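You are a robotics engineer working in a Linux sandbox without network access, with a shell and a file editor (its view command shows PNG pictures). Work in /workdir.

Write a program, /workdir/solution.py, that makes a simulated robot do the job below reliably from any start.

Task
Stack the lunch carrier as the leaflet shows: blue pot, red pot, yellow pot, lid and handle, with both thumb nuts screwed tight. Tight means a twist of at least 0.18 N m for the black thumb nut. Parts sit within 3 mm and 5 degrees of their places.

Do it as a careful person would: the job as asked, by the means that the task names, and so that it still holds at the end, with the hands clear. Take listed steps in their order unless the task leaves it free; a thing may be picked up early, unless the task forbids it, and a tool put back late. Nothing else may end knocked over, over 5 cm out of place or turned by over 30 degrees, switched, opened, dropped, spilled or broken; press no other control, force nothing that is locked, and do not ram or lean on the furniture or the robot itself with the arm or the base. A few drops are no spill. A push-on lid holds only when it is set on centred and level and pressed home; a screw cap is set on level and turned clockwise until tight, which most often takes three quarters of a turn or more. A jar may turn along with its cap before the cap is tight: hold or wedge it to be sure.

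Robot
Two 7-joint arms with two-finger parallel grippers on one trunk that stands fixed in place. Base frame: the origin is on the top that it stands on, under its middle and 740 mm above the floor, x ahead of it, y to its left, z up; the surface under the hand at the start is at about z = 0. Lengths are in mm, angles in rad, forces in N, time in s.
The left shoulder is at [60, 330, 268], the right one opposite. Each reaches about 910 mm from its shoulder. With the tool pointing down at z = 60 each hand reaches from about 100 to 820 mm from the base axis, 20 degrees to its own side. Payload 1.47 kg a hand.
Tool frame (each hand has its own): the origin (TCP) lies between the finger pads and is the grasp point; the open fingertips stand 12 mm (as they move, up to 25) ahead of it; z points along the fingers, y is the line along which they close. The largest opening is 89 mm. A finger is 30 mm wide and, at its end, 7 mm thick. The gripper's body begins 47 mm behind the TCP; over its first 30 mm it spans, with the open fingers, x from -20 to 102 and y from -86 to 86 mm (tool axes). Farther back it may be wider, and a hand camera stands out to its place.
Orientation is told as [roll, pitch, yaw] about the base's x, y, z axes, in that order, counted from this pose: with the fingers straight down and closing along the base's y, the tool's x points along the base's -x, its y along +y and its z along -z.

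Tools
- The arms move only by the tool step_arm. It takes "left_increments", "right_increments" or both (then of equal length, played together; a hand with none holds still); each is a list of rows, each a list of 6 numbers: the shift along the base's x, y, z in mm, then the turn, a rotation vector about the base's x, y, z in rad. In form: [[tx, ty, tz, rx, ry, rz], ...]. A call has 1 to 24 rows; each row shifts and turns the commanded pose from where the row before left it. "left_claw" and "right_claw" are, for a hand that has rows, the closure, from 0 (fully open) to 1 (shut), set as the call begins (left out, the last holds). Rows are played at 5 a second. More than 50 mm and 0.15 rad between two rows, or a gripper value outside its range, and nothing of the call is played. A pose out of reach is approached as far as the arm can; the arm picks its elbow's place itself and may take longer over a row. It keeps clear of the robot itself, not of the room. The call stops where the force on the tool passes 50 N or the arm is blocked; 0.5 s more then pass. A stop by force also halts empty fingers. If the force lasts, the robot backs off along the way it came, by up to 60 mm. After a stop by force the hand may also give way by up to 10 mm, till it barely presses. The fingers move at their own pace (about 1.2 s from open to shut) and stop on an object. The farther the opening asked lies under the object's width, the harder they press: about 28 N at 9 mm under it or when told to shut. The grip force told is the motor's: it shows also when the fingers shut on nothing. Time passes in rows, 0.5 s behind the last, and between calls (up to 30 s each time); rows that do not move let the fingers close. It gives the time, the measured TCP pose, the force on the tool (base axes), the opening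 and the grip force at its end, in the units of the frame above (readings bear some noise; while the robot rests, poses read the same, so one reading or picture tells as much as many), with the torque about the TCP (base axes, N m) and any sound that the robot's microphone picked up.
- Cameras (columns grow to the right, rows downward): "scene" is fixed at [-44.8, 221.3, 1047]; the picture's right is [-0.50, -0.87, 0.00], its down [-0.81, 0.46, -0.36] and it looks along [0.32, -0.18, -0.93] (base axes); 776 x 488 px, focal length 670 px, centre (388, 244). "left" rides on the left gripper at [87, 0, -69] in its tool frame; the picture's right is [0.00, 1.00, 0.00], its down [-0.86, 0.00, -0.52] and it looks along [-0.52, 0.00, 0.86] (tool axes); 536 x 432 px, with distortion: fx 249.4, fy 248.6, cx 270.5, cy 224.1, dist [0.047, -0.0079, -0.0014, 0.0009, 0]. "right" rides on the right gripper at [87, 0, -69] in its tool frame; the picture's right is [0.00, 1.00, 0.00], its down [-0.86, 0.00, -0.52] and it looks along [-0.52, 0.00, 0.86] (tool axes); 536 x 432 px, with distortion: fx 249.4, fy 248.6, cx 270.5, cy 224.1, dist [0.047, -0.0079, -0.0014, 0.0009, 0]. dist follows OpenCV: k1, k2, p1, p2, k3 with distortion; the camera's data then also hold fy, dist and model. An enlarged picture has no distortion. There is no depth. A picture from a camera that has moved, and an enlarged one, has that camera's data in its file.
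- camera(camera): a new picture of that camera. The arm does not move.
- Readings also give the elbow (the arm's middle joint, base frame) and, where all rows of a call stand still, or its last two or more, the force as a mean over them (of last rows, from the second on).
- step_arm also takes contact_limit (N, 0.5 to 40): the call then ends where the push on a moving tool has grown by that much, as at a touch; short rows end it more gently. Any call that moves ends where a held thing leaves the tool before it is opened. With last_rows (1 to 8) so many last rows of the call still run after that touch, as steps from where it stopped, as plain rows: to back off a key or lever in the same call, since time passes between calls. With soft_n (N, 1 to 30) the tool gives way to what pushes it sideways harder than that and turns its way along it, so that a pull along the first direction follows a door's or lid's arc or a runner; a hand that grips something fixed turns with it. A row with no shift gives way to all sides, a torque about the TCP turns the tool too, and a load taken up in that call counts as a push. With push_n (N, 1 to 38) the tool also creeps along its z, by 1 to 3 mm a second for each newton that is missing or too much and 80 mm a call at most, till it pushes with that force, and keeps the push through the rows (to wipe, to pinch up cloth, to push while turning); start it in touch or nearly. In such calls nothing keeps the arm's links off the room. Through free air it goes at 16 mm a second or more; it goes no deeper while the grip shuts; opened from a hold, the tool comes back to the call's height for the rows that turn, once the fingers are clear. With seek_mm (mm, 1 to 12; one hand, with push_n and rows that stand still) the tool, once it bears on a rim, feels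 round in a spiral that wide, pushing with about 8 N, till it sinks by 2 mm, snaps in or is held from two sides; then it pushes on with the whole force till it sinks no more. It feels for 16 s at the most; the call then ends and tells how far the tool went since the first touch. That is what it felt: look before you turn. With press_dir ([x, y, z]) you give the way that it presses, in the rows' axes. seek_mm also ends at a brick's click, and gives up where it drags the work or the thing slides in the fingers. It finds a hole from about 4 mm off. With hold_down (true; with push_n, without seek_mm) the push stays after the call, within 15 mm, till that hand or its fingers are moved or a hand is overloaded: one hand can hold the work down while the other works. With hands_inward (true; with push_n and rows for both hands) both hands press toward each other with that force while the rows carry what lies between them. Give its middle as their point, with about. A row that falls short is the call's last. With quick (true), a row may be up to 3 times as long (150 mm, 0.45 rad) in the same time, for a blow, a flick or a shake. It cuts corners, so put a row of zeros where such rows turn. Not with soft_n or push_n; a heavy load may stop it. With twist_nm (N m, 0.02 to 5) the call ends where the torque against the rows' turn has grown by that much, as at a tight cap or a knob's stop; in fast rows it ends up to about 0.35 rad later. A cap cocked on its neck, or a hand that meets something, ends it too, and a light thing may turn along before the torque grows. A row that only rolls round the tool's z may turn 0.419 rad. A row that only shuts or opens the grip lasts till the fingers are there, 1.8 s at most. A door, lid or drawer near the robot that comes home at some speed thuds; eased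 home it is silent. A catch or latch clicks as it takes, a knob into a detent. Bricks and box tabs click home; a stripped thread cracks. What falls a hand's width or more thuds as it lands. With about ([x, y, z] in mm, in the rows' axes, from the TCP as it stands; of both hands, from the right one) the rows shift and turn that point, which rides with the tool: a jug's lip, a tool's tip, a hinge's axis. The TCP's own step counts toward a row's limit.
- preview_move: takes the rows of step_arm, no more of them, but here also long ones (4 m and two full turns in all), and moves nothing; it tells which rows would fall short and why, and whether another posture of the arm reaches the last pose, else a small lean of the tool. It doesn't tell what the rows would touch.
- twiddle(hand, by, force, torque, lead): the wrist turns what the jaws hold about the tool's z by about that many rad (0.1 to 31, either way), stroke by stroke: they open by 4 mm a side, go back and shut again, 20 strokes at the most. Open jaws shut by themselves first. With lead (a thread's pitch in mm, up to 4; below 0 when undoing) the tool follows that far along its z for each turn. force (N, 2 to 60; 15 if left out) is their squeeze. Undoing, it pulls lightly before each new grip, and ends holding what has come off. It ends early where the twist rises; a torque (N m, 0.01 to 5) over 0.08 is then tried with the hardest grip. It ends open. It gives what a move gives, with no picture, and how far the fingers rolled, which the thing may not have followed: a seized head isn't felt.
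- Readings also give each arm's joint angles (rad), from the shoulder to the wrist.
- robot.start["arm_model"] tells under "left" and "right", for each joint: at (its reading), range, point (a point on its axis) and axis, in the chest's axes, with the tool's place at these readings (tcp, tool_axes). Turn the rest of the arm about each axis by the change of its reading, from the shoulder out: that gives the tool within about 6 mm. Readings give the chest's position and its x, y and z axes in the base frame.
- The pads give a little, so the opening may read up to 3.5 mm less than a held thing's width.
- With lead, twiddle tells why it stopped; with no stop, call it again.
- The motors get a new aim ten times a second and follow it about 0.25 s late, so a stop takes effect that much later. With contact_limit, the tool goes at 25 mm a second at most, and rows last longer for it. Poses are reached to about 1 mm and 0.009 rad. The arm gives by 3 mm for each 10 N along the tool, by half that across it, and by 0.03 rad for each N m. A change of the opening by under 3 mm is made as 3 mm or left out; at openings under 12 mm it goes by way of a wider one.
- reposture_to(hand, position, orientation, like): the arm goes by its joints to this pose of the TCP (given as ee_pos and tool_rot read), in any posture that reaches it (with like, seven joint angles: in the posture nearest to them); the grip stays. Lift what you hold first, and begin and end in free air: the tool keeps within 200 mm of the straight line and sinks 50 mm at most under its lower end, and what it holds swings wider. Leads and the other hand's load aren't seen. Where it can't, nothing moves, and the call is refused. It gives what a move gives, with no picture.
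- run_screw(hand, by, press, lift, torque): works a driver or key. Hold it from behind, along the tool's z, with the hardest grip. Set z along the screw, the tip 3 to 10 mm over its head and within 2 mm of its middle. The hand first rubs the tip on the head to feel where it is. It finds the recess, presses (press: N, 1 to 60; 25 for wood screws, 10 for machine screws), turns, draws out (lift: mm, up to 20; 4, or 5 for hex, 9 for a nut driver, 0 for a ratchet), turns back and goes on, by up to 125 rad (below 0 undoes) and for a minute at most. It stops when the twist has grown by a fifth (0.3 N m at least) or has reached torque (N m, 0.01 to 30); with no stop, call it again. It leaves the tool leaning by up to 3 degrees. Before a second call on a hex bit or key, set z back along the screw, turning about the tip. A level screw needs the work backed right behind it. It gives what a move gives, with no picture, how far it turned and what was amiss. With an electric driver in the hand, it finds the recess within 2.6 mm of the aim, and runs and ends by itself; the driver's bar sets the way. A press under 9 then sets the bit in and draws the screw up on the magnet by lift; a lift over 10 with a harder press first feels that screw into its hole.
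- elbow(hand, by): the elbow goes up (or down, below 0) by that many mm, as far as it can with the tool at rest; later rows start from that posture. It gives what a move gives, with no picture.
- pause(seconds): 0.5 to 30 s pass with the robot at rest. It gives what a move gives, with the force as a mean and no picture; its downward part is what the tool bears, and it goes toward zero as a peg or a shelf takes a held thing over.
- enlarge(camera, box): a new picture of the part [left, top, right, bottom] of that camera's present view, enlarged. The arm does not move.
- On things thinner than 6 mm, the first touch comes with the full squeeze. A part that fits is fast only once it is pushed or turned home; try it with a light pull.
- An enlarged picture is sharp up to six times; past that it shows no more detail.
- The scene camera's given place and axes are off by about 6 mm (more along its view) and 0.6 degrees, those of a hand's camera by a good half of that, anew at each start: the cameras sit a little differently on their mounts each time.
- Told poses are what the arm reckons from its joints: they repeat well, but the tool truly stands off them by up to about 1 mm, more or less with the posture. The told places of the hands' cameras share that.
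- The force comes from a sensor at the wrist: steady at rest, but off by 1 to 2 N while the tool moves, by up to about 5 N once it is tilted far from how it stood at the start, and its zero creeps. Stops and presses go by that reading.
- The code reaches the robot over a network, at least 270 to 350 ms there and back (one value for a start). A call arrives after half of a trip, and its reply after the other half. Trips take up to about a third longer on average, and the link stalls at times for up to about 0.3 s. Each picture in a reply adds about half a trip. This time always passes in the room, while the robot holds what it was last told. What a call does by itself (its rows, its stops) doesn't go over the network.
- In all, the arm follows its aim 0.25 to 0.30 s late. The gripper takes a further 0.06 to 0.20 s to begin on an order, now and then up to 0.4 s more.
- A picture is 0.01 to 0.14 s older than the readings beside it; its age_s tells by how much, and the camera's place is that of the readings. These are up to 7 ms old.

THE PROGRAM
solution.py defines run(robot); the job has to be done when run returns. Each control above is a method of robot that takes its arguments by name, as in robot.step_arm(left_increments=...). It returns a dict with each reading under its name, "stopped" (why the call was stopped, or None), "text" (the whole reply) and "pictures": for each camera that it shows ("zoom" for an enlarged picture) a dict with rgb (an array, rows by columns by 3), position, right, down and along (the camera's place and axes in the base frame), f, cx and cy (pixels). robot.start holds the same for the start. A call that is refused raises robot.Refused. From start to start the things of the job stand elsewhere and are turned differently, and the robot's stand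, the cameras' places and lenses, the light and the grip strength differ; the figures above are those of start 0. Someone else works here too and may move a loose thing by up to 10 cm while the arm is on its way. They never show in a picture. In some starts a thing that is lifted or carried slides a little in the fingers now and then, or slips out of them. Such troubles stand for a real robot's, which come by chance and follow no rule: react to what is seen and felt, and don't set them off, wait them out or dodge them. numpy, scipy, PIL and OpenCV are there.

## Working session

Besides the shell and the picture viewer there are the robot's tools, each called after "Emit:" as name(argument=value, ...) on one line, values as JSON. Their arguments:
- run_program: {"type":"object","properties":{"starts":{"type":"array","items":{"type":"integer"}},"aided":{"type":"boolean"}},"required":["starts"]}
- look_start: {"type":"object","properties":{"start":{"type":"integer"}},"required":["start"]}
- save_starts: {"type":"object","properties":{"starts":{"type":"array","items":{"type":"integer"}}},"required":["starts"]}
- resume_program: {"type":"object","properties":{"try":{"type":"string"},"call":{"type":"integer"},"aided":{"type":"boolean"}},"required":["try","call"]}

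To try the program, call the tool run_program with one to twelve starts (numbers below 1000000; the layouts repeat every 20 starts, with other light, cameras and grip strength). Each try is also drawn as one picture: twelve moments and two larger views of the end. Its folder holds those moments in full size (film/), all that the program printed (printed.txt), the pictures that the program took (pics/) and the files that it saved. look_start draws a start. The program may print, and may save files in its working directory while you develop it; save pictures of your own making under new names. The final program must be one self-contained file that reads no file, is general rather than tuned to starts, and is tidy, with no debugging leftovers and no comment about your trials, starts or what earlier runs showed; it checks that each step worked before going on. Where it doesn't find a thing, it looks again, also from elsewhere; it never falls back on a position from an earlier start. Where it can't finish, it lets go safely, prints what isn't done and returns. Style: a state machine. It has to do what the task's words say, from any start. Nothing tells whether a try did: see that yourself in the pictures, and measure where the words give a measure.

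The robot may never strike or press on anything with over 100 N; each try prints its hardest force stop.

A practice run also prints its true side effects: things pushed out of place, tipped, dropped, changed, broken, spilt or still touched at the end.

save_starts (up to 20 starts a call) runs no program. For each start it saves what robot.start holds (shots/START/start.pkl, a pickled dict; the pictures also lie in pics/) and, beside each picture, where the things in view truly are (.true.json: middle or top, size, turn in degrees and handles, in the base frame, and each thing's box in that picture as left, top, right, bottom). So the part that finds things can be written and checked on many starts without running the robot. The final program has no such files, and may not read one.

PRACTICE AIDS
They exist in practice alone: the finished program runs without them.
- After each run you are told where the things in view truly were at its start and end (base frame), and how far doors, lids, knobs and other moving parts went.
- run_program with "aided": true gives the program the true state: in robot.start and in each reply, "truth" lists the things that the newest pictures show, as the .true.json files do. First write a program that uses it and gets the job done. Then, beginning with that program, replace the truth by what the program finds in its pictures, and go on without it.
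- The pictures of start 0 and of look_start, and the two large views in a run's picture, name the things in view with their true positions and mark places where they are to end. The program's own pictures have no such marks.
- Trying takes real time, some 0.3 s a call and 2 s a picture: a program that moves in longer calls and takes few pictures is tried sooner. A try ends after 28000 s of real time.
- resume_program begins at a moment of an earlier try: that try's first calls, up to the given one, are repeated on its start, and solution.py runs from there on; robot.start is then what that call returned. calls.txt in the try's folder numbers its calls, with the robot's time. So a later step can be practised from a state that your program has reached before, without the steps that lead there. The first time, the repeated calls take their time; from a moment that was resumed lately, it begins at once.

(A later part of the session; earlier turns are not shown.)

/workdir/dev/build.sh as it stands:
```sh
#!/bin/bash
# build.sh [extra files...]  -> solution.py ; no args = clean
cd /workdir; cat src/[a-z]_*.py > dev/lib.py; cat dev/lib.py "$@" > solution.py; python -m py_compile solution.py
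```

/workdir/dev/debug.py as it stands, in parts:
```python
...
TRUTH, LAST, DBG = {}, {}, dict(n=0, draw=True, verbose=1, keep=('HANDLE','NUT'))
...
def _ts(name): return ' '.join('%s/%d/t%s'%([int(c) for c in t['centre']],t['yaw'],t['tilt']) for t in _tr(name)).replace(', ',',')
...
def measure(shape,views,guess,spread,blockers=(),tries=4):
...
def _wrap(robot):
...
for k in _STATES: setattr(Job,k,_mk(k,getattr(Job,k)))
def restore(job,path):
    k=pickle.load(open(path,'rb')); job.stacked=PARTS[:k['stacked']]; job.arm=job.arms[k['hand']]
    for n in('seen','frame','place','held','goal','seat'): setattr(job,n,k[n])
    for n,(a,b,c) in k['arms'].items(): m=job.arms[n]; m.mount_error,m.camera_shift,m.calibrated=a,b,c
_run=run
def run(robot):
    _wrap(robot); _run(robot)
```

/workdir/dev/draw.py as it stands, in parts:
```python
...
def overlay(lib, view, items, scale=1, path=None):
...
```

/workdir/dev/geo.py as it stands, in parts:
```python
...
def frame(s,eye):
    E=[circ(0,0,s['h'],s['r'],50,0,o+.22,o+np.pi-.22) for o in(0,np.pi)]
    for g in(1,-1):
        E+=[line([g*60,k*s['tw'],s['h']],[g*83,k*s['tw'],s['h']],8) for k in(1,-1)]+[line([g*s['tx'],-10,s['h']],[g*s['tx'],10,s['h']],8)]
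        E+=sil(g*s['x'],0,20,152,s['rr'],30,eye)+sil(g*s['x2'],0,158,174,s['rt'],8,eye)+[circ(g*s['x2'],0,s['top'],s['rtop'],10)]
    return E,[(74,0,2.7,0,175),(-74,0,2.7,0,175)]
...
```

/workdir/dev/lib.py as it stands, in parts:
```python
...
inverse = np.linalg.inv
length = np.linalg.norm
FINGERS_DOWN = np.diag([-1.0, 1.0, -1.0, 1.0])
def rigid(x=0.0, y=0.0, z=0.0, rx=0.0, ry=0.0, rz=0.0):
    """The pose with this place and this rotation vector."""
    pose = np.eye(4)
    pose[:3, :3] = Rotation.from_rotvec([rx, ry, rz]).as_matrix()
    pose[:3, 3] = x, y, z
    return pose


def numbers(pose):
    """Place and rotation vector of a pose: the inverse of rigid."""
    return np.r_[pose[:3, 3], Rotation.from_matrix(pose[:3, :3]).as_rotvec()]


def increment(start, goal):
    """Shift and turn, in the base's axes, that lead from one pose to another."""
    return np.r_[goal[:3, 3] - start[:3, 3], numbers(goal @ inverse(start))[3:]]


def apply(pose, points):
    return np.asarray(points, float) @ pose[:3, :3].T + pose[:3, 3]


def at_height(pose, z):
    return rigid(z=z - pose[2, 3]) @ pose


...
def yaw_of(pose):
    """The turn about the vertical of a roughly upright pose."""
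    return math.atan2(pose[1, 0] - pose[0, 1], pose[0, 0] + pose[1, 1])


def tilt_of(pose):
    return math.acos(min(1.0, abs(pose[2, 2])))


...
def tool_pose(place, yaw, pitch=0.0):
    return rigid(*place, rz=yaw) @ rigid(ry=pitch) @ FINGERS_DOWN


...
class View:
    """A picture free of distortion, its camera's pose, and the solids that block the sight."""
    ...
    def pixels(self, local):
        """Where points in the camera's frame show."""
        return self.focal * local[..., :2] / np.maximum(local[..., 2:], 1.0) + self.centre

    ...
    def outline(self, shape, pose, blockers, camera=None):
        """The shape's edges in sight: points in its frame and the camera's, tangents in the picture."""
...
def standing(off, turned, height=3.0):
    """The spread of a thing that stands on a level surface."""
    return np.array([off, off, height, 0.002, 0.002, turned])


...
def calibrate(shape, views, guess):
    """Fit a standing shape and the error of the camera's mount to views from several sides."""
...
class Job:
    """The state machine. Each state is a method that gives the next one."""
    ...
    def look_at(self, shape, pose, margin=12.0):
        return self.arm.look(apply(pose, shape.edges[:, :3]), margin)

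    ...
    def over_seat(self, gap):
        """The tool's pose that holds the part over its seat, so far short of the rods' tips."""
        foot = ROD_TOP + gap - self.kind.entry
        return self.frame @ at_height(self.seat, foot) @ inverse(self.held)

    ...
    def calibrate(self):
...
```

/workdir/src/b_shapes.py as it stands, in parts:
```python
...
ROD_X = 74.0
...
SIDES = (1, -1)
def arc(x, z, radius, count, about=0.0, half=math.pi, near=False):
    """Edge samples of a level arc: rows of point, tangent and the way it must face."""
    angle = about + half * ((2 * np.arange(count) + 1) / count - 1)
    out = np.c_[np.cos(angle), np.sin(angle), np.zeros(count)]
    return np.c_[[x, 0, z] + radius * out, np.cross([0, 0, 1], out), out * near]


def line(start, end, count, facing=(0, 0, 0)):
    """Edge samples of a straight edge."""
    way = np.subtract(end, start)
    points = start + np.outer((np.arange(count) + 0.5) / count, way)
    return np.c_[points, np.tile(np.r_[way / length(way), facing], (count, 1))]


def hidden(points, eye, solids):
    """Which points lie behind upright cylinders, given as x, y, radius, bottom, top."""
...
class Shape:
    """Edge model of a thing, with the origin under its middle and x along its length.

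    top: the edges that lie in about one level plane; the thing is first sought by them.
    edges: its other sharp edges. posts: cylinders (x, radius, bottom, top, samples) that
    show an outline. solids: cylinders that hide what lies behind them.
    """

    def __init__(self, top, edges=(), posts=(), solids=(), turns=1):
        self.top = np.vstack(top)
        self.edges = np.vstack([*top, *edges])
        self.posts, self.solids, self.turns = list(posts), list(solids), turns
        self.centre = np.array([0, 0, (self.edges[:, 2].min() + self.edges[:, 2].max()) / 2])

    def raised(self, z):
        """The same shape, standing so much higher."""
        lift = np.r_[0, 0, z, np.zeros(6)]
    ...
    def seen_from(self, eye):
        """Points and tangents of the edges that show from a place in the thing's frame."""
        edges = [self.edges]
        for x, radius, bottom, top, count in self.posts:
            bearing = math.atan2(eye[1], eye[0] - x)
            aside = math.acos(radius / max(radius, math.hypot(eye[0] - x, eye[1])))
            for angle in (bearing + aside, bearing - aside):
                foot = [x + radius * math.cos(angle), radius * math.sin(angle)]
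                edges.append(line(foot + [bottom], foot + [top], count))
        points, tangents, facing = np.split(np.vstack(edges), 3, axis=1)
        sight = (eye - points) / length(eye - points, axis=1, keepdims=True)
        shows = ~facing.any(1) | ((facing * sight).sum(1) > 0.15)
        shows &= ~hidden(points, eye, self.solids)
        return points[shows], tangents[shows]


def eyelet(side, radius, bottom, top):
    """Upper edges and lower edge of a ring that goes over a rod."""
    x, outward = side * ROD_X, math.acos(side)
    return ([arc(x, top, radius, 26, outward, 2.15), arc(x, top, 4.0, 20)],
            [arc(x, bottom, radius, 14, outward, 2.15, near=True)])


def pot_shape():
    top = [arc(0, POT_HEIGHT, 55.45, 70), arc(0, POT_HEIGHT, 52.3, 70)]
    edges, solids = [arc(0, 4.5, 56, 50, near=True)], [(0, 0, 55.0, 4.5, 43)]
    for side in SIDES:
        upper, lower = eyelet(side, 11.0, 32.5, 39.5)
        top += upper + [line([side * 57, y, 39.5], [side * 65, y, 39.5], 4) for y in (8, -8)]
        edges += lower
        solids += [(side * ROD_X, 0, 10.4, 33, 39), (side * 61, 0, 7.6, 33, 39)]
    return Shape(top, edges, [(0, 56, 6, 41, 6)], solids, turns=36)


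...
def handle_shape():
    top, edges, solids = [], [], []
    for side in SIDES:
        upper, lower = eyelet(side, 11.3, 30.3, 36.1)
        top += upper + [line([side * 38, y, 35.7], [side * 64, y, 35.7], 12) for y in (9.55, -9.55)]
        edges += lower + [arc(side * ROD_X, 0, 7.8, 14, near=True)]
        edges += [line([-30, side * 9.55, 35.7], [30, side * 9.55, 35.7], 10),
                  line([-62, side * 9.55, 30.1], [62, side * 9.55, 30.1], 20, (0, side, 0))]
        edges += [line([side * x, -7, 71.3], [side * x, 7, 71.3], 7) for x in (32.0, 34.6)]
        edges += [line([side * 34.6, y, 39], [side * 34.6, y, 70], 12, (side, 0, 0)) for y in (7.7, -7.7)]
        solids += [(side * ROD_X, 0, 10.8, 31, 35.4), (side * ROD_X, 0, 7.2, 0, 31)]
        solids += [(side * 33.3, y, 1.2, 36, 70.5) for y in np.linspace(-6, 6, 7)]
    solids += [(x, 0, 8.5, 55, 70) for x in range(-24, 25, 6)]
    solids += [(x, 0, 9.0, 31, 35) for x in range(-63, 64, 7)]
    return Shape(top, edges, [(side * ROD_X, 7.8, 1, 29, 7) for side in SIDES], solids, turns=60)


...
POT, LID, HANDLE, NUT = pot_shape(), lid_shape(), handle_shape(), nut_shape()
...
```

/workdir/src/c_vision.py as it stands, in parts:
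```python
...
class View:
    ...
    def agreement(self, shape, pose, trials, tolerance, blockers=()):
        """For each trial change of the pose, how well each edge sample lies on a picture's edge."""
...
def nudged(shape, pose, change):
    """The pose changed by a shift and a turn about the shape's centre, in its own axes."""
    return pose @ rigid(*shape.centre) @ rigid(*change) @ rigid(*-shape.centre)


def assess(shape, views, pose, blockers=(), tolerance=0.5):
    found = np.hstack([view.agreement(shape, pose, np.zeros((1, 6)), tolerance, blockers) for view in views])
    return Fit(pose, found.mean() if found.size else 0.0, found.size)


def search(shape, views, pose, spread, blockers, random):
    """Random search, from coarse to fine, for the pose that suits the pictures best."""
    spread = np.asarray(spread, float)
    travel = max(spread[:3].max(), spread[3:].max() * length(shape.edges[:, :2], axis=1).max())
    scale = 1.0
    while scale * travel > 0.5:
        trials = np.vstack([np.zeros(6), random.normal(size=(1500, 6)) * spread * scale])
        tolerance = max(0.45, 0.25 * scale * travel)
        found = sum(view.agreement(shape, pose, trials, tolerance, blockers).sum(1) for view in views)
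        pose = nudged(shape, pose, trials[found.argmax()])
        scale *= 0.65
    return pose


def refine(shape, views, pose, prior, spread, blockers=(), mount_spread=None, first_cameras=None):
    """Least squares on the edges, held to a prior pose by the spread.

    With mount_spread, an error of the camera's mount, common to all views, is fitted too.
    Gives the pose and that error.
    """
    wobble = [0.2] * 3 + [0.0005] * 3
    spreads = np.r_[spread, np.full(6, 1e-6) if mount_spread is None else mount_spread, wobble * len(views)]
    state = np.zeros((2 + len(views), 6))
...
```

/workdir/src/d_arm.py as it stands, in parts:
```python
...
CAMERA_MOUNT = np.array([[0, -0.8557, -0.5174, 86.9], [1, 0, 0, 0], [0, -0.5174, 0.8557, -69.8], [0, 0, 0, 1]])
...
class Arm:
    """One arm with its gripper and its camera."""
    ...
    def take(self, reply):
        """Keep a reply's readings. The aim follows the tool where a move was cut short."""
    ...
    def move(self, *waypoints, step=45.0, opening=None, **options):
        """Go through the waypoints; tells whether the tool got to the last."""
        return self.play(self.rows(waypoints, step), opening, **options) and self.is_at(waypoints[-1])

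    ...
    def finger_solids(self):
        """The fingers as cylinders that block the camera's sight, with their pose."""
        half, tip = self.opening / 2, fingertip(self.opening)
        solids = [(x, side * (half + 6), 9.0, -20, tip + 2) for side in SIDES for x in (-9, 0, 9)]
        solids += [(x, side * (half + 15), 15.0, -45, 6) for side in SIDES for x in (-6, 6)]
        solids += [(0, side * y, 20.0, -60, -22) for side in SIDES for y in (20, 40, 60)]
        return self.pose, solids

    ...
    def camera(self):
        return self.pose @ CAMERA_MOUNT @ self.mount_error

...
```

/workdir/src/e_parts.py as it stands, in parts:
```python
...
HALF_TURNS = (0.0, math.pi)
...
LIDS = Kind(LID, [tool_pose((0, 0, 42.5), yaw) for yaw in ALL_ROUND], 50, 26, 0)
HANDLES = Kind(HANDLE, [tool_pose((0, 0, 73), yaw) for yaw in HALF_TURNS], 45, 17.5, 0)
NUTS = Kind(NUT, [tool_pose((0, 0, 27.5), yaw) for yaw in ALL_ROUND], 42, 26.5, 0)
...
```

View /tmp/m.png

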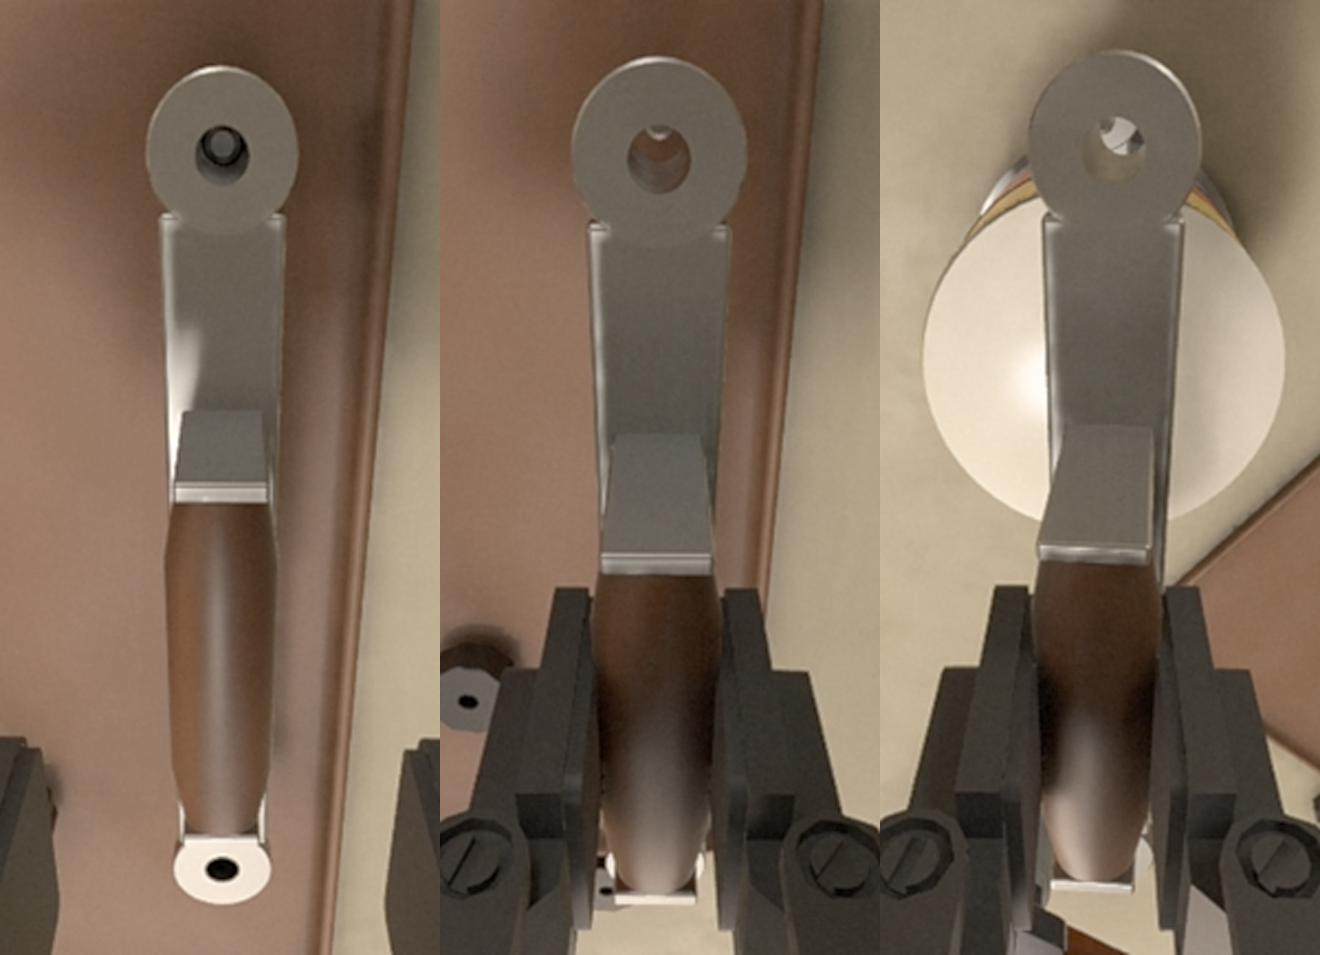

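```bash
cd /workdir && python - <<'EOF'
p='src/b_shapes.py'; s=open(p).read()
s=s.replace('''    show an outline. solids: cylinders that hide what lies behind them.
    """

    def __init__(self, top, edges=(), posts=(), solids=(), turns=1):''','''    show an outline. solids: cylinders that hide what lies behind them. bores: holes
    (x, radius, bottom, top) whose lower edge shows through them.
    """

    def __init__(self, top, edges=(), posts=(), solids=(), turns=1, bores=()):''')
s=s.replace("self.posts, self.solids, self.turns = list(posts), list(solids), turns","self.posts, self.solids, self.turns, self.bores = list(posts), list(solids), turns, bores")
s=s.replace('''        points, tangents, facing = np.split(np.vstack(edges), 3, axis=1)
        sight = (eye - points) / length(eye - points, axis=1, keepdims=True)
        shows = ~facing.any(1) | ((facing * sight).sum(1) > 0.15)
        shows &= ~hidden(points, eye, self.solids)
        return points[shows], tangents[shows]
''','''        edges = np.vstack(edges)
        points, facing = edges[:, :3], edges[:, 6:]
        sight = (eye - points) / length(eye - points, axis=1, keepdims=True)
        edges = edges[(~facing.any(1) | ((facing * sight).sum(1) > 0.15)) & ~hidden(points, eye, self.solids)]
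        for x, radius, bottom, top in self.bores:
            lower = arc(x, bottom, radius, 36)
            exits = lower[:, :2] + (eye[:2] - lower[:, :2]) * (top - bottom) / (eye[2] - bottom)
            edges = np.vstack([edges, lower[length(exits - (x, 0), axis=1) < radius - 0.5]])
        return edges[:, :3], edges[:, 3:6]
''')
s=s.replace('''        edges += [line([side * 34.6, y, 39], [side * 34.6, y, 70], 12, (side, 0, 0)) for y in (7.7, -7.7)]
''','''        for y in (7.7, -7.7):
            edges += [line([side * 34.6, y, 39], [side * 34.6, y, 70], 14, (side, 0, 0)),
                      line([side * 32.3, y, 71], [side * 34.3, y, 71], 4)]
''')
s=s.replace('''    return Shape(top, edges, [(side * ROD_X, 7.8, 1, 29, 7) for side in SIDES], solids, turns=60)''','''    return Shape(top, edges, [(side * ROD_X, 7.8, 1, 29, 7) for side in SIDES], solids, turns=60,
                 bores=[(side * ROD_X, 4.0, 0, 36.1) for side in SIDES])''')
open(p,'w').write(s)
p='src/d_arm.py'; s=open(p).read()
s=s.replace("solids = [(x, side * (half + 6), 9.0, -20, tip + 2) for side in SIDES for x in (-9, 0, 9)]","solids = [(x, side * (half + 5.5), 6.0, -20, tip + 2) for side in SIDES for x in (-12, -6, 0, 6, 12)]")
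s=s.replace("solids += [(x, side * (half + 15), 15.0, -45, 6) for side in SIDES for x in (-6, 6)]","solids += [(x, side * (half + 13), 12.0, -45, 8) for side in SIDES for x in (-9, 0, 9)]")
open(p,'w').write(s)
EOF
dev/build.sh dev/debug.py; cat > /tmp/t.py <<'EOF'
import sys,glob,pickle,json; sys.path.insert(0,'dev')
import lib; from lib import *; from draw import overlay
np.set_printoptions(precision=2,suppress=True,linewidth=200)
d='runs/012_start20/'; st=pickle.load(open(sorted(glob.glob(d+'state*'))[-1],'rb')); err,shift,_=st['arms']['right']
def load(n,opening):
    j=json.load(open(d+'pics/%d_zoom.json'%n)); pic=dict(j); pic['rgb']=cv2.imread(d+'pics/%d_zoom.png'%n)[:,:,::-1]
    told=np.eye(4); told[:3,:3]=Rotation.from_matrix(np.c_[j['right'],j['down'],j['along']]).as_matrix(); told[:3,3]=j['position']
    a=Arm.__new__(Arm); a.pose=shift@told@inverse(CAMERA_MOUNT); a.opening=opening
    return View(pic,shift@told@err,[a.finger_solids()]),a.pose
ims=[]
for n in (155,162):
    v,tool=load(n,17.6)
    for sp in ([1.5,1.5,1.5,.03,.03,.02],[3,3,3,.07,.07,.03]):
        f=measure(HANDLE,[v],tool@st['held'],np.array(sp)); print(n,f.score,f.shown,numbers(FINGERS_DOWN@inverse(tool)@f.pose@rigid(rz=0))*[1,1,1,57.3,57.3,57.3],np.degrees(tilt_of(f.pose)),f.pose[:3,3])
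    ims.append(overlay(lib,v,[(HANDLE,f.pose)],2)[:,300:800])
cv2.imwrite('/tmp/m.png',np.hstack(ims))
EOF
python /tmp/t.py
```

```text
155 0.6362721 144 [  1.62  -0.03 -74.75  -1.13   1.03 179.95] 0.6131179175403048 [ 371.87 -185.79   45.14]
155 0.63675606 143 [  1.64  -0.06 -74.68  -1.18   1.02 179.94] 0.6364038355455901 [ 371.85 -185.77   45.21]
162 0.60637707 144 [   1.09    4.21  -74.73    1.52    4.62 -179.88] 2.2642607060844404 [365.82 182.26 213.31]
162 0.60639167 143 [   1.06    4.53  -74.72    1.49    4.84 -179.66] 2.41279753558335 [366.04 182.03 213.3 ]
```

View /tmp/m.png

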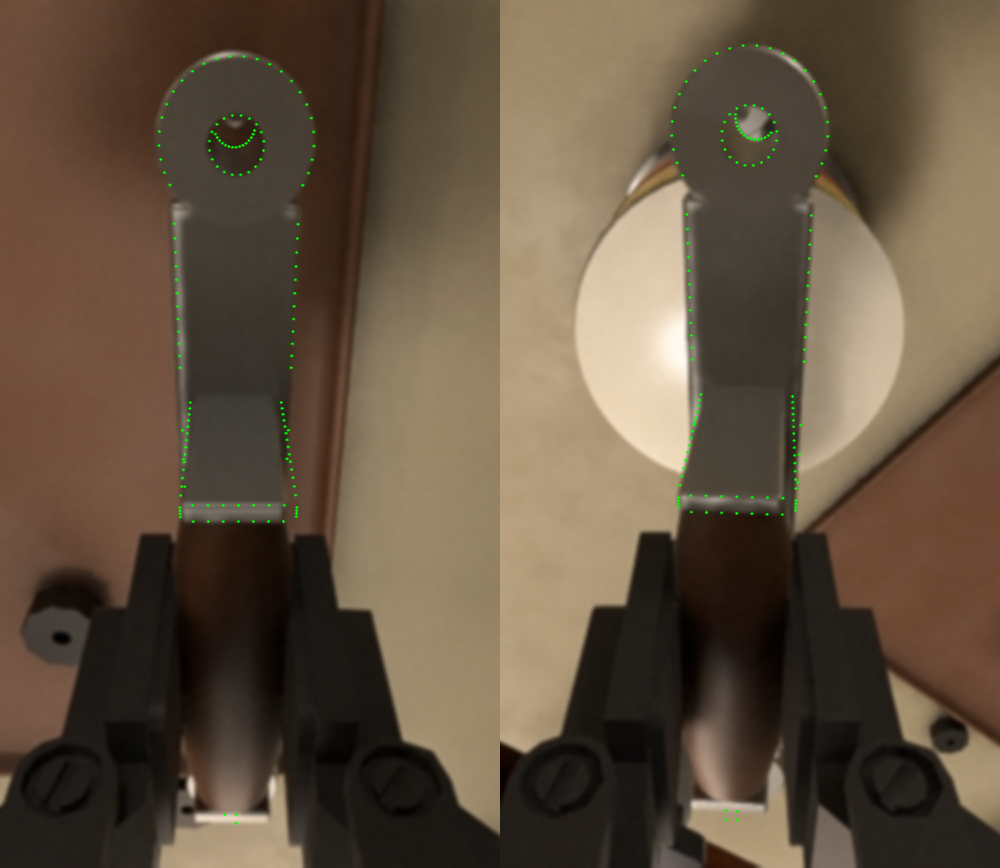

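```bash
cd /workdir && cat > /tmp/t2.py <<'EOF'
exec(open('/tmp/t.py').read().split('ims=[]')[0])
R=pickle.load(open('runs/008_start0/views.pkl','rb'))
def cam(j):
    told=np.eye(4); told[:3,:3]=Rotation.from_matrix(np.c_[j['right'],j['down'],j['along']]).as_matrix(); told[:3,3]=j['position']; return told
H=[r for r in R if 'handle' in r['name']]
V=[View(r['pic'],cam(r['pic'])) for r in H]
g=rigid(372,-186,5,rz=np.radians(-1.4))
pose,err=calibrate(HANDLE,V,g); print(pose[:3,3],numbers(err))
for v in V: v.camera=v.camera@err
ims=[]
for v in V:
    f=measure(HANDLE,[v],pose,standing(.5,.005,.5)); print(round(f.score,2),end=' ')
    P=v.pixels(apply(inverse(v.camera)@f.pose,[[34,0,55],[-34,0,55]])); im=overlay(lib,v,[(HANDLE,f.pose)],3)
    im=np.pad(im,((200,200),(200,200),(0,0)))
    ims.append(np.vstack([im[int(p[1]*3)+20:int(p[1]*3)+380,int(p[0]*3)+20:int(p[0]*3)+380] for p in P]))
im=np.hstack(ims[:5]); cv2.imwrite('/tmp/m.png',(255*(im/255.)**.7).astype(np.uint8))
pickle.dump((pose,[(r['pic'],v.camera) for r,v in zip(H,V)]),open('/tmp/h.pkl','wb'))
EOF
python /tmp/t2.py
```

```text
[ 373.18 -185.14    5.43] [-0.83  3.7   4.16  0.    0.    0.  ]
0.63 0.71 0.6 0.68 0.64 0.74 0.6 
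```

View /tmp/m.png

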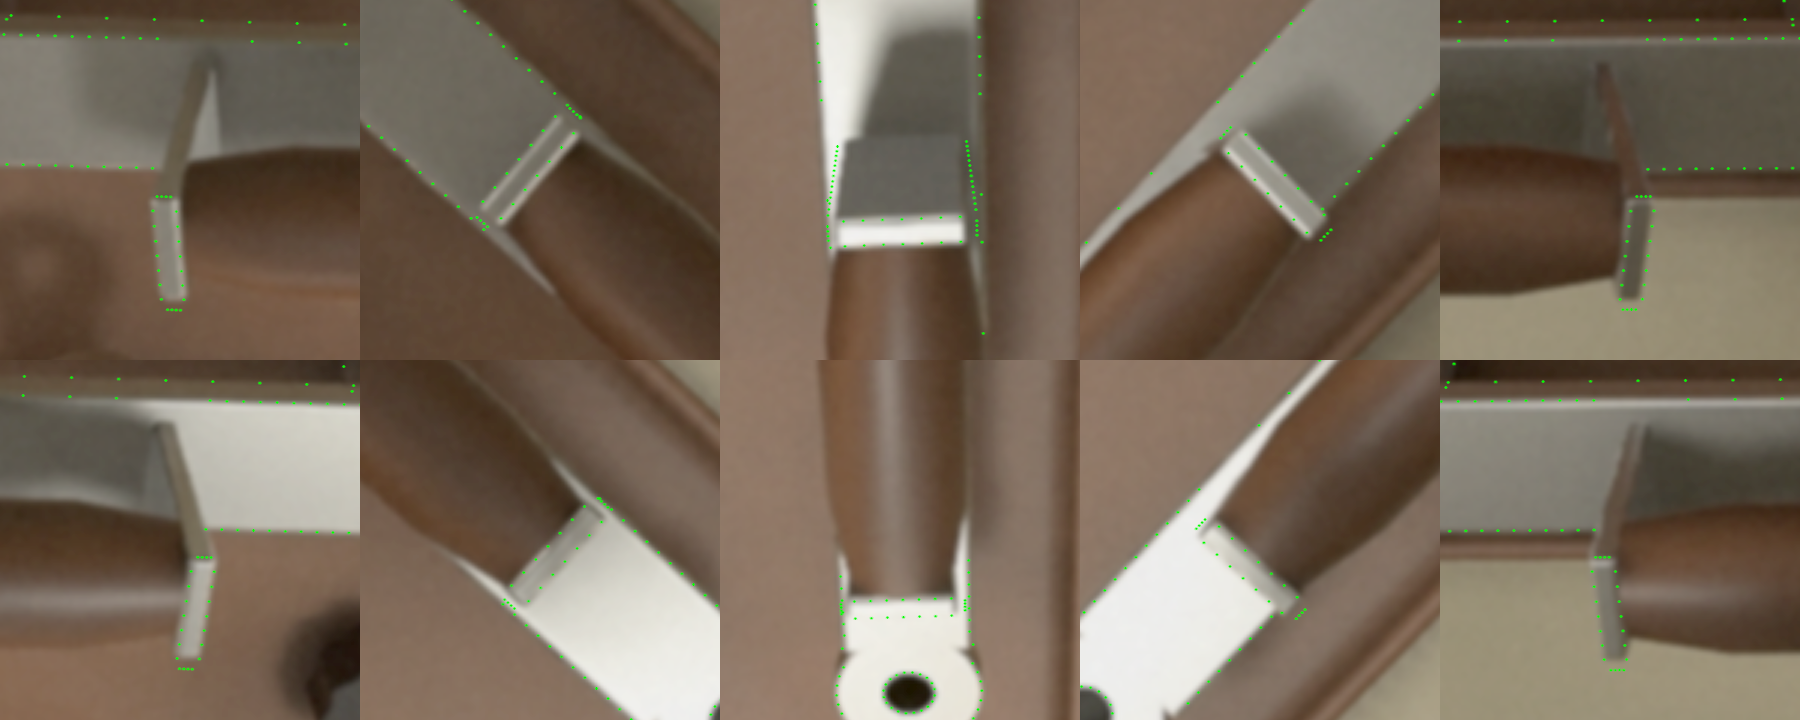

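```bash
cd /workdir && python - <<'EOF'
p='src/b_shapes.py'; s=open(p).read()
s=s.replace('''        edges += [line([side * x, -7, 71.3], [side * x, 7, 71.3], 7) for x in (32.0, 34.6)]
        for y in (7.7, -7.7):
            edges += [line([side * 34.6, y, 39], [side * 34.6, y, 70], 14, (side, 0, 0)),
                      line([side * 32.3, y, 71], [side * 34.3, y, 71], 4)]
''','''        edges += [line([side * x, -6, 71.7], [side * x, 6, 71.7], 7) for x in (32.1, 34.8)]
        for y in (6.85, -6.85):
            edges += [line([side * 34.8, y, 39], [side * 34.8, y, 70], 14, (side, 0, 0)),
                      line([side * 32.4, y, 71.6], [side * 34.5, y, 71.6], 6)]
''')
s=s.replace("for y in np.linspace(-6, 6, 7)]","for y in np.linspace(-5.4, 5.4, 7)]")
open(p,'w').write(s)
p='src/d_arm.py'; s=open(p).read()
s=s.replace("solids += [(0, side * y, 20.0, -60, -22) for side in SIDES for y in (20, 40, 60)]","solids += [(0, side * (half / 2 + y), 18.0, -60, -22) for side in SIDES for y in (28, 42)]")
open(p,'w').write(s)
EOF
dev/build.sh dev/debug.py; python /tmp/t.py
```

```text
155 0.5928094 172 [  1.62   0.21 -75.28  -1.02   0.04 179.89] 0.0 [ 371.86 -186.03   44.61]
155 0.58816695 172 [  1.63   0.17 -75.28  -1.02   0.06 179.88] 0.0 [ 371.85 -185.99   44.62]
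162 0.51428413 178 [  0.88   3.77 -75.2   -1.06  -5.13 179.61] 2.590587584568432 [365.71 182.73 212.84]
162 0.51017904 179 [  0.9    3.9  -75.15  -1.1   -5.32 179.64] 2.712467056620593 [365.77 182.62 212.89]
```

View /tmp/m.png

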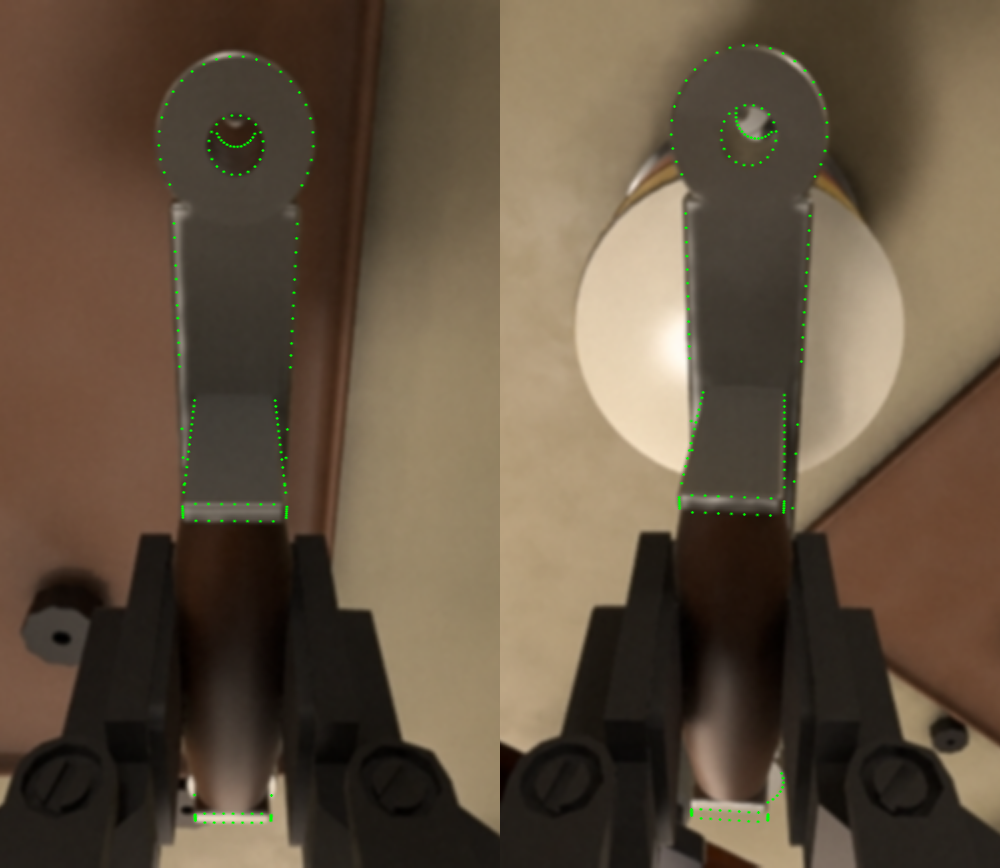

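```bash
cd /workdir && python - <<'EOF'
p='src/c_vision.py'; s=open(p).read()
a=s.index('def search('); b=s.index('def refine(')
s=s[:a]+'''def search(shape, views, pose, spread, blockers, random):
    """Random search, from coarse to fine; each round draws as the best of the last lay."""
    travel = max(spread[:3].max(), spread[3:].max() * length(shape.edges[:, :2], axis=1).max())
    scale, mix = 1.0, np.diag(spread)
    while scale * travel > 0.25:
        trials = np.vstack([np.zeros(6), random.normal(size=(1500, 6)) @ mix])
        tolerance = max(0.3, 0.25 * scale * travel)
        found = sum(view.agreement(shape, pose, trials, tolerance, blockers).sum(1) for view in views)
        best = trials[np.argsort(-found)[:50]]
        pose = nudged(shape, pose, best[0])
        scale *= 0.7
        mix = np.linalg.cholesky(np.cov(best.T) + np.diag(0.15 * scale * spread) ** 2).T
    return pose


'''+s[b:]
open(p,'w').write(s)
EOF
dev/build.sh dev/debug.py; cat >> /tmp/t.py <<'EOF'
import time
for n in (155,162):
    v,tool=load(n,17.6); g=tool@st['held']; sp=np.array([3,3,3,.07,.07,.03])
    for seed in range(6):
        t0=time.time(); p=search(HANDLE,[v],g,sp,(),np.random.default_rng(seed)); p2,_=refine(HANDLE,[v],p,g,sp); f=assess(HANDLE,[v],p2)
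        print(n,'%.3f %.3f'%(assess(HANDLE,[v],p).score,f.score),f.shown,numbers(FINGERS_DOWN@inverse(tool)@f.pose@rigid(rz=np.pi))*[1,1,1,57.3,57.3,57.3],'%.2f'%(time.time()-t0))
EOF
python /tmp/t.py
```

```text
155 0.5920507 172 [  1.62   0.2  -75.28  -1.02   0.03 179.89] 0.0 [ 371.86 -186.03   44.61]
155 0.59524286 172 [  1.53   0.19 -75.21  -1.01   0.03 179.86] 0.0 [ 371.95 -186.01   44.68]
162 0.5115936 177 [  0.87   3.7  -75.22  -1.03  -5.03 179.59] 2.524216270446402 [365.67 182.8  212.82]
162 0.5109895 179 [  0.9    3.89 -75.15  -1.1   -5.31 179.64] 2.705467703139827 [365.77 182.62 212.88]
155 0.636 0.588 172 [  1.63   0.18 -75.28  -0.03  -0.65  -0.13] 0.27
155 0.599 0.578 173 [  1.65  -0.08 -75.26  -0.21  -0.69  -0.26] 0.18
155 0.631 0.595 172 [  1.53   0.19 -75.21  -0.02  -0.64  -0.15] 0.18
155 0.603 0.578 173 [  1.65  -0.08 -75.26  -0.21  -0.69  -0.26] 0.17
155 0.600 0.578 173 [  1.65  -0.08 -75.26  -0.21  -0.69  -0.26] 0.17
155 0.601 0.578 173 [  1.66  -0.08 -75.26  -0.22  -0.69  -0.27] 0.18
162 0.497 0.485 184 [  0.2    4.82 -76.6    4.25   0.34  -0.15] 0.25
162 0.510 0.496 178 [  0.29   3.79 -76.61   3.24   0.23  -0.36] 0.18
162 0.517 0.509 179 [  0.91   3.91 -75.15   3.4   -0.71  -0.29] 0.18
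162 0.520 0.511 179 [  0.9    3.89 -75.15   3.39  -0.7   -0.29] 0.17
162 0.499 0.497 178 [  0.24   4.06 -76.61   3.47   0.29  -0.31] 0.19
162 0.505 0.500 174 [  0.27   5.51 -76.59   4.8    0.28   0.11] 0.18
```

```bash
cd /workdir && cat > /tmp/t3.py <<'EOF'
exec(open('/tmp/t.py').read().split('ims=[]')[0])
v,tool=load(162,17.6); g=tool@st['held']; sp=np.array([3,3,3,.07,.07,.03]); ims=[]
v.rgb=255*(v.pic['rgb']/255.)**.7 if hasattr(v,'pic') else 255*(cv2.imread(d+'pics/162_zoom.png')[:,:,::-1]/255.)**.7
for seed in (1,3):
    p=search(HANDLE,[v],g,sp,(),np.random.default_rng(seed)); p2,_=refine(HANDLE,[v],p,g,sp)
    im=overlay(lib,v,[(HANDLE,p2)],4); ims.append(np.hstack([im[40:560,900:1300],np.vstack([im[760:1080,860:1260],im[1500:1700,860:1260]])]))
cv2.imwrite('/tmp/m.png',np.hstack(ims))
EOF
python /tmp/t3.py
```

```text
(no output)
```

View /tmp/m.png

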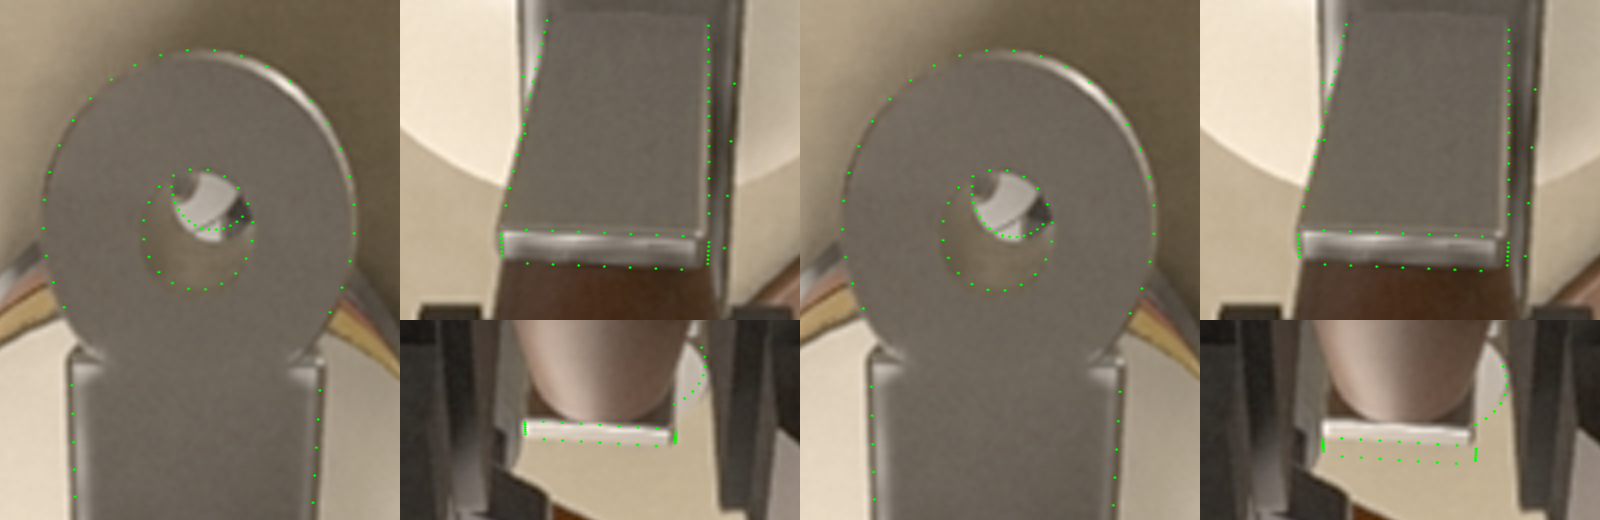

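```bash
cd /workdir && cat > /tmp/t3.py <<'EOF'
exec(open('/tmp/t.py').read().split('ims=[]')[0])
import copy
NB=copy.copy(HANDLE); NB.bores=()
v,tool=load(162,17.6); g=tool@st['held']; sp=np.array([3,3,3,.07,.07,.03])
f=measure(NB,[v],g,sp,tries=8); held=inverse(tool)@f.pose; print(f.score,numbers(FINGERS_DOWN@held@rigid(rz=np.pi))*[1,1,1,57.3,57.3,57.3])
ims=[]
for n in (155,157,159,162,163):
    v,tool=load(n,17.6); f=measure(NB,[v],tool@held,sp if n==155 else np.array([.3,.3,.3,.01,.004,.004]),tries=6)
    side=np.sign(apply(inverse(f.pose),v.camera[:3,3])[0]); eye=apply(inverse(f.pose),v.camera[:3,3]); print(n,eye,f.score)
    res=[]
    for r in (3.8,4,4.25,4.5,4.75,5):
        for z in (0,2,4,6,8,10):
            S=Shape([arc(0,-500,1,1)],bores=[]); pts=arc(side*74,z,r,60); ex=pts[:,:2]+(eye[:2]-pts[:,:2])*(36.1-z)/(eye[2]-z)
            S=Shape([pts[length(ex-(side*74,0),axis=1)<3.5]]); res.append((assess(S,[v],f.pose,tolerance=.1).score,r,z))
    print(np.array(sorted(res)[::-1][:4]).ravel())
    v.rgb=255*(cv2.imread(d+'pics/%d_zoom.png'%n)[:,:,::-1]/255.)**.7
    c=v.pixels(apply(inverse(v.camera)@f.pose,[side*74,0,36])); k=int(v.focal/108*7); im=overlay(lib,v,[(HANDLE,f.pose)],6); u,w=(c*6).astype(int)
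    ims.append(cv2.resize(im[w-6*k:w+6*k,u-6*k:u+6*k],(330,330)))
cv2.imwrite('/tmp/m.png',np.hstack(ims))
EOF
python /tmp/t3.py
```

```text
0.59196484 [  0.12   4.49 -76.6    3.86   0.39  -0.19]
155 [ 85.69  -0.71 146.85] 0.6263205
[0.55 4.5  2.   0.54 4.75 0.   0.52 4.25 4.   0.51 4.   6.  ]
157 [ 86.93  -4.43 147.32] 0.72171843
[0.46 5.   2.   0.45 4.75 4.   0.41 4.25 8.   0.4  4.5  6.  ]
159 [ 87.07  -4.92 147.34] 0.6915254
[0.31 4.75 6.   0.3  5.   4.   0.28 4.5  8.   0.25 5.   2.  ]
162 [ 86.9   -5.77 147.36] 0.59428316
[ 0.4   3.8  10.    0.39  4.   10.    0.37  4.    8.    0.36  4.25  8.  ]
163 [ 86.81  -6.78 147.41] 0.66019696
[ 0.48  3.8  10.    0.45  4.25  6.    0.45  4.25  8.    0.44  4.   10.  ]
```

View /tmp/m.png

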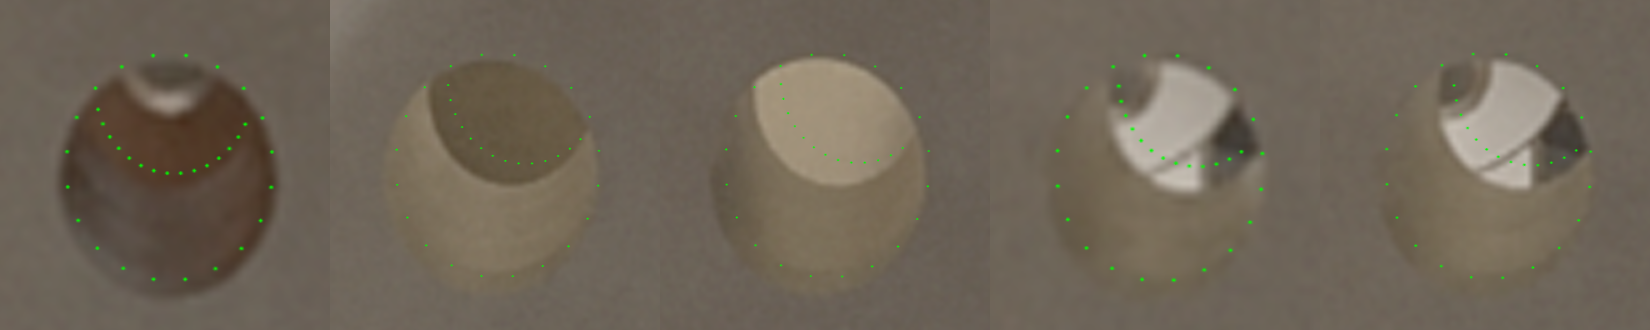

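```bash
cd /workdir && cat > /tmp/t4.py <<'EOF'
exec(open('/tmp/t.py').read().split('ims=[]')[0])
def mk(p):
    top, edges, solids = [], [], []
    for side in SIDES:
        x,out=side*74,math.acos(side)
        top+=[arc(x,p['rz'],p['rr'],26,out,2.15),arc(x,p['hz'],p['hr'],20)]+[line([side*38,y,p['bz']],[side*64,y,p['bz']],12) for y in (p['bw'],-p['bw'])]
        edges+=[arc(x,30.3,p['rr'],14,out,2.15,near=True),arc(x,0,7.8,14,near=True),line([-30,side*p['bw'],p['bz']],[30,side*p['bw'],p['bz']],10),line([-62,side*p['bw'],30.1],[62,side*p['bw'],30.1],20,(0,side,0))]
        edges+=[line([side*x,-6,p['pz']],[side*x,6,p['pz']],7) for x in (p['x0'],p['x1'])]
        for y in (p['pw'],-p['pw']): edges+=[line([side*34.8,y,39],[side*34.8,y,70],14,(side,0,0)),line([side*32.4,y,71.6],[side*34.5,y,71.6],6)]
    return Shape(top,edges,HANDLE.posts,HANDLE.solids,bores=[(s*74,p['br'],0,36.1) for s in SIDES])
p=dict(rz=36.,rr=11.4,hz=36.,hr=4.3,bz=35.7,bw=9.6,pz=71.7,x0=32.1,x1=34.8,pw=6.85,br=4.3)
pose,VV=pickle.load(open('/tmp/h.pkl','rb')); sets=[([View(a,b) for a,b in VV],pose,standing(1,.01,1))]
sp=np.array([3,3,3,.07,.07,.03]); S=mk(p)
for n in (155,162):
    v,tool=load(n,17.6); f=measure(S,[v],tool@st['held'],sp,tries=10); sets.append(([v],f.pose,sp)); held=inverse(tool)@f.pose
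for n in (157,159):
    v,tool=load(n,17.6); s2=np.array([.4,.4,.4,.01,.004,.004]); f=measure(S,[v],tool@held,s2); sets.append(([v],f.pose,s2))
def obj(p,show=False):
    S=mk(p); tot=[]
    for V,g,s in sets:
        q,_=refine(S,V,g,g,s); tot.append(assess(S,V,q,tolerance=.15).score)
    if show: print(np.array(tot))
    return 3*tot[0]+sum(tot[1:])
best=obj(p,1)
for step in (.3,.15,.15,.08):
    for k in p:
        for s in (1,-1):
            while True:
                q=dict(p); q[k]+=s*step; o=obj(q)
                if o>best+1e-3: p,best=q,o
                else: break
print({k:round(v,2) for k,v in p.items()},best); obj(p,1); S=mk(p)
for n in (155,162):
    v,tool=load(n,17.6); g=tool@st['held']
    for seed in range(5):
        q=search(S,[v],g,sp,(),np.random.default_rng(seed)); p2,_=refine(S,[v],q,g,sp); f=assess(S,[v],p2)
        print(n,'%.3f'%f.score,f.shown,numbers(FINGERS_DOWN@inverse(tool)@f.pose@rigid(rz=np.pi))*[1,1,1,57.3,57.3,57.3])
EOF
time python /tmp/t4.py
```

```text
[0.55 0.54 0.46 0.53 0.54]
{'rz': 36.15, 'rr': 11.4, 'hz': 36.3, 'hr': 4.0, 'bz': 36.45, 'bw': 9.75, 'pz': 70.65, 'x0': 32.4, 'x1': 34.5, 'pw': 6.85, 'br': 4.45} 3.9616213
[0.57 0.54 0.52 0.6  0.59]
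155 0.605 173 [  1.21   0.38 -74.03   0.17  -0.8    0.05]
155 0.634 172 [  0.79  -0.12 -73.81  -0.06  -0.05  -0.21]
155 0.635 172 [  0.79  -0.09 -73.8   -0.06  -0.05  -0.18]
155 0.582 174 [  1.24   0.59 -74.03   0.32  -0.82   0.12]
155 0.583 174 [  1.24   0.6  -74.03   0.34  -0.83   0.13]
162 0.575 180 [  0.51   3.98 -75.68   3.47   0.06  -0.32]
162 0.575 180 [  0.51   3.98 -75.68   3.47   0.06  -0.32]
162 0.574 180 [  0.51   3.99 -75.68   3.48   0.06  -0.32]
162 0.574 180 [  0.51   3.99 -75.68   3.48   0.06  -0.32]
162 0.578 179 [  0.51   3.96 -75.68   3.45   0.06  -0.34]
real	0m44.552s
user	0m44.449s
sys	0m0.312s
```

```bash
cd /workdir && python - <<'EOF'
p='src/b_shapes.py'; s=open(p).read()
s=s.replace("def eyelet(side, radius, bottom, top):","def eyelet(side, radius, hole, bottom, top):").replace("arc(x, top, 4.0, 20)]","arc(x, top, hole, 20)]")
s=s.replace("eyelet(side, 11.0, 32.5, 39.5)","eyelet(side, 11.0, 4.0, 32.5, 39.5)").replace("eyelet(side, 11.3, 30.3, 36.1)","eyelet(side, 11.4, 4.2, 30.3, 36.1)")
s=s.replace("[side * 38, y, 35.7], [side * 64, y, 35.7], 12) for y in (9.55, -9.55)]","[side * 38, y, 36], [side * 64, y, 36], 12) for y in (9.7, -9.7)]")
s=s.replace("line([-30, side * 9.55, 35.7], [30, side * 9.55, 35.7], 10)","line([-30, side * 9.7, 36], [30, side * 9.7, 36], 10)").replace("side * 9.55","side * 9.7")
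s=s.replace("71.7], [side * x, 6, 71.7], 7) for x in (32.1, 34.8)]","71.2], [side * x, 6, 71.2], 7) for x in (32.3, 34.6)]").replace("71.6]","71.2]")
s=s.replace("bores=[(side * ROD_X, 4.0, 0, 36.1)","bores=[(side * ROD_X, 4.4, 0, 36.1)").replace("< radius - 0.5]","< radius - 0.8]")
open(p,'w').write(s)
p='src/e_parts.py'; s=open(p).read()
s=s.replace("tool_pose((0, 0, 73), yaw) for yaw in HALF_TURNS], 45, 17.5, 0)","tool_pose((0, 0, 55.5), yaw) for yaw in HALF_TURNS], 42, 19, 0)")
open(p,'w').write(s)
p='dev/debug.py'; s=open(p).read()
s=s.replace("def restore(job,path):",'''_mh=Job.measure_hold
def _mh2(self,*a):
    old=self.held; r=_mh(self,*a); d=increment(old,self.held)
    if DBG['verbose']>0 or length(d[:3])>1.5: print('   slid',d*[1,1,1,57.3,57.3,57.3],'held',self.held[:3,3],'open',self.arm.opening)
    return r
Job.measure_hold=_mh2
def resumed(robot,folder,t):
    import glob
    start=pickle.load(open('/workdir/runs/%s/start.pkl'%folder,'rb')); now=robot.start
    robot.start={**start,**{k:v for k,v in now.items() if k.startswith(('left_','right_'))}}
    _wrap(robot); job=Job(robot); restore(job,sorted(glob.glob('/workdir/runs/%s/state_%04d_*.pkl'%(folder,t)))[0]); return job
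def restore(job,path):''')
s=s.replace("    _wrap(robot); _run(robot)","    pickle.dump(robot.start,open('start.pkl','wb')); _wrap(robot); _run(robot)")
open(p,'w').write(s)
EOF
cat > dev/x_nut.py <<'EOF'
def _screw(self):
    arm=self.arm; R=self.robot
    def show(tag):
        v=self.look_at(NUT,self.frame@at_height(self.seat,172),25); print(tag,arm.pose[:3,3],'yaw %.0f'%math.degrees(yaw_of(arm.pose@FINGERS_DOWN)),'q7 %.2f'%arm.wrist,arm.force,arm.opening,_ts('nut'),_ts('frame'))
    arm.move(self.over_seat(12),step=10); arm.move(self.over_seat(3),step=3,contact_limit=3); show('above')
    arm.move(self.over_seat(-10),step=1,contact_limit=2); show('touch'); print('foot',(arm.pose@self.held)[:3,3])
    for by in (3.0,6.28,12.56):
        r=arm.take(R.twiddle(hand=arm.name,by=by,force=15,torque=0.25,lead=1.0)); print(r['text'][:420].replace('\n',' | ')); show('tw')
Job.screw=_screw
EOF
dev/build.sh dev/debug.py dev/x_nut.py
```

```text
(no output)
```

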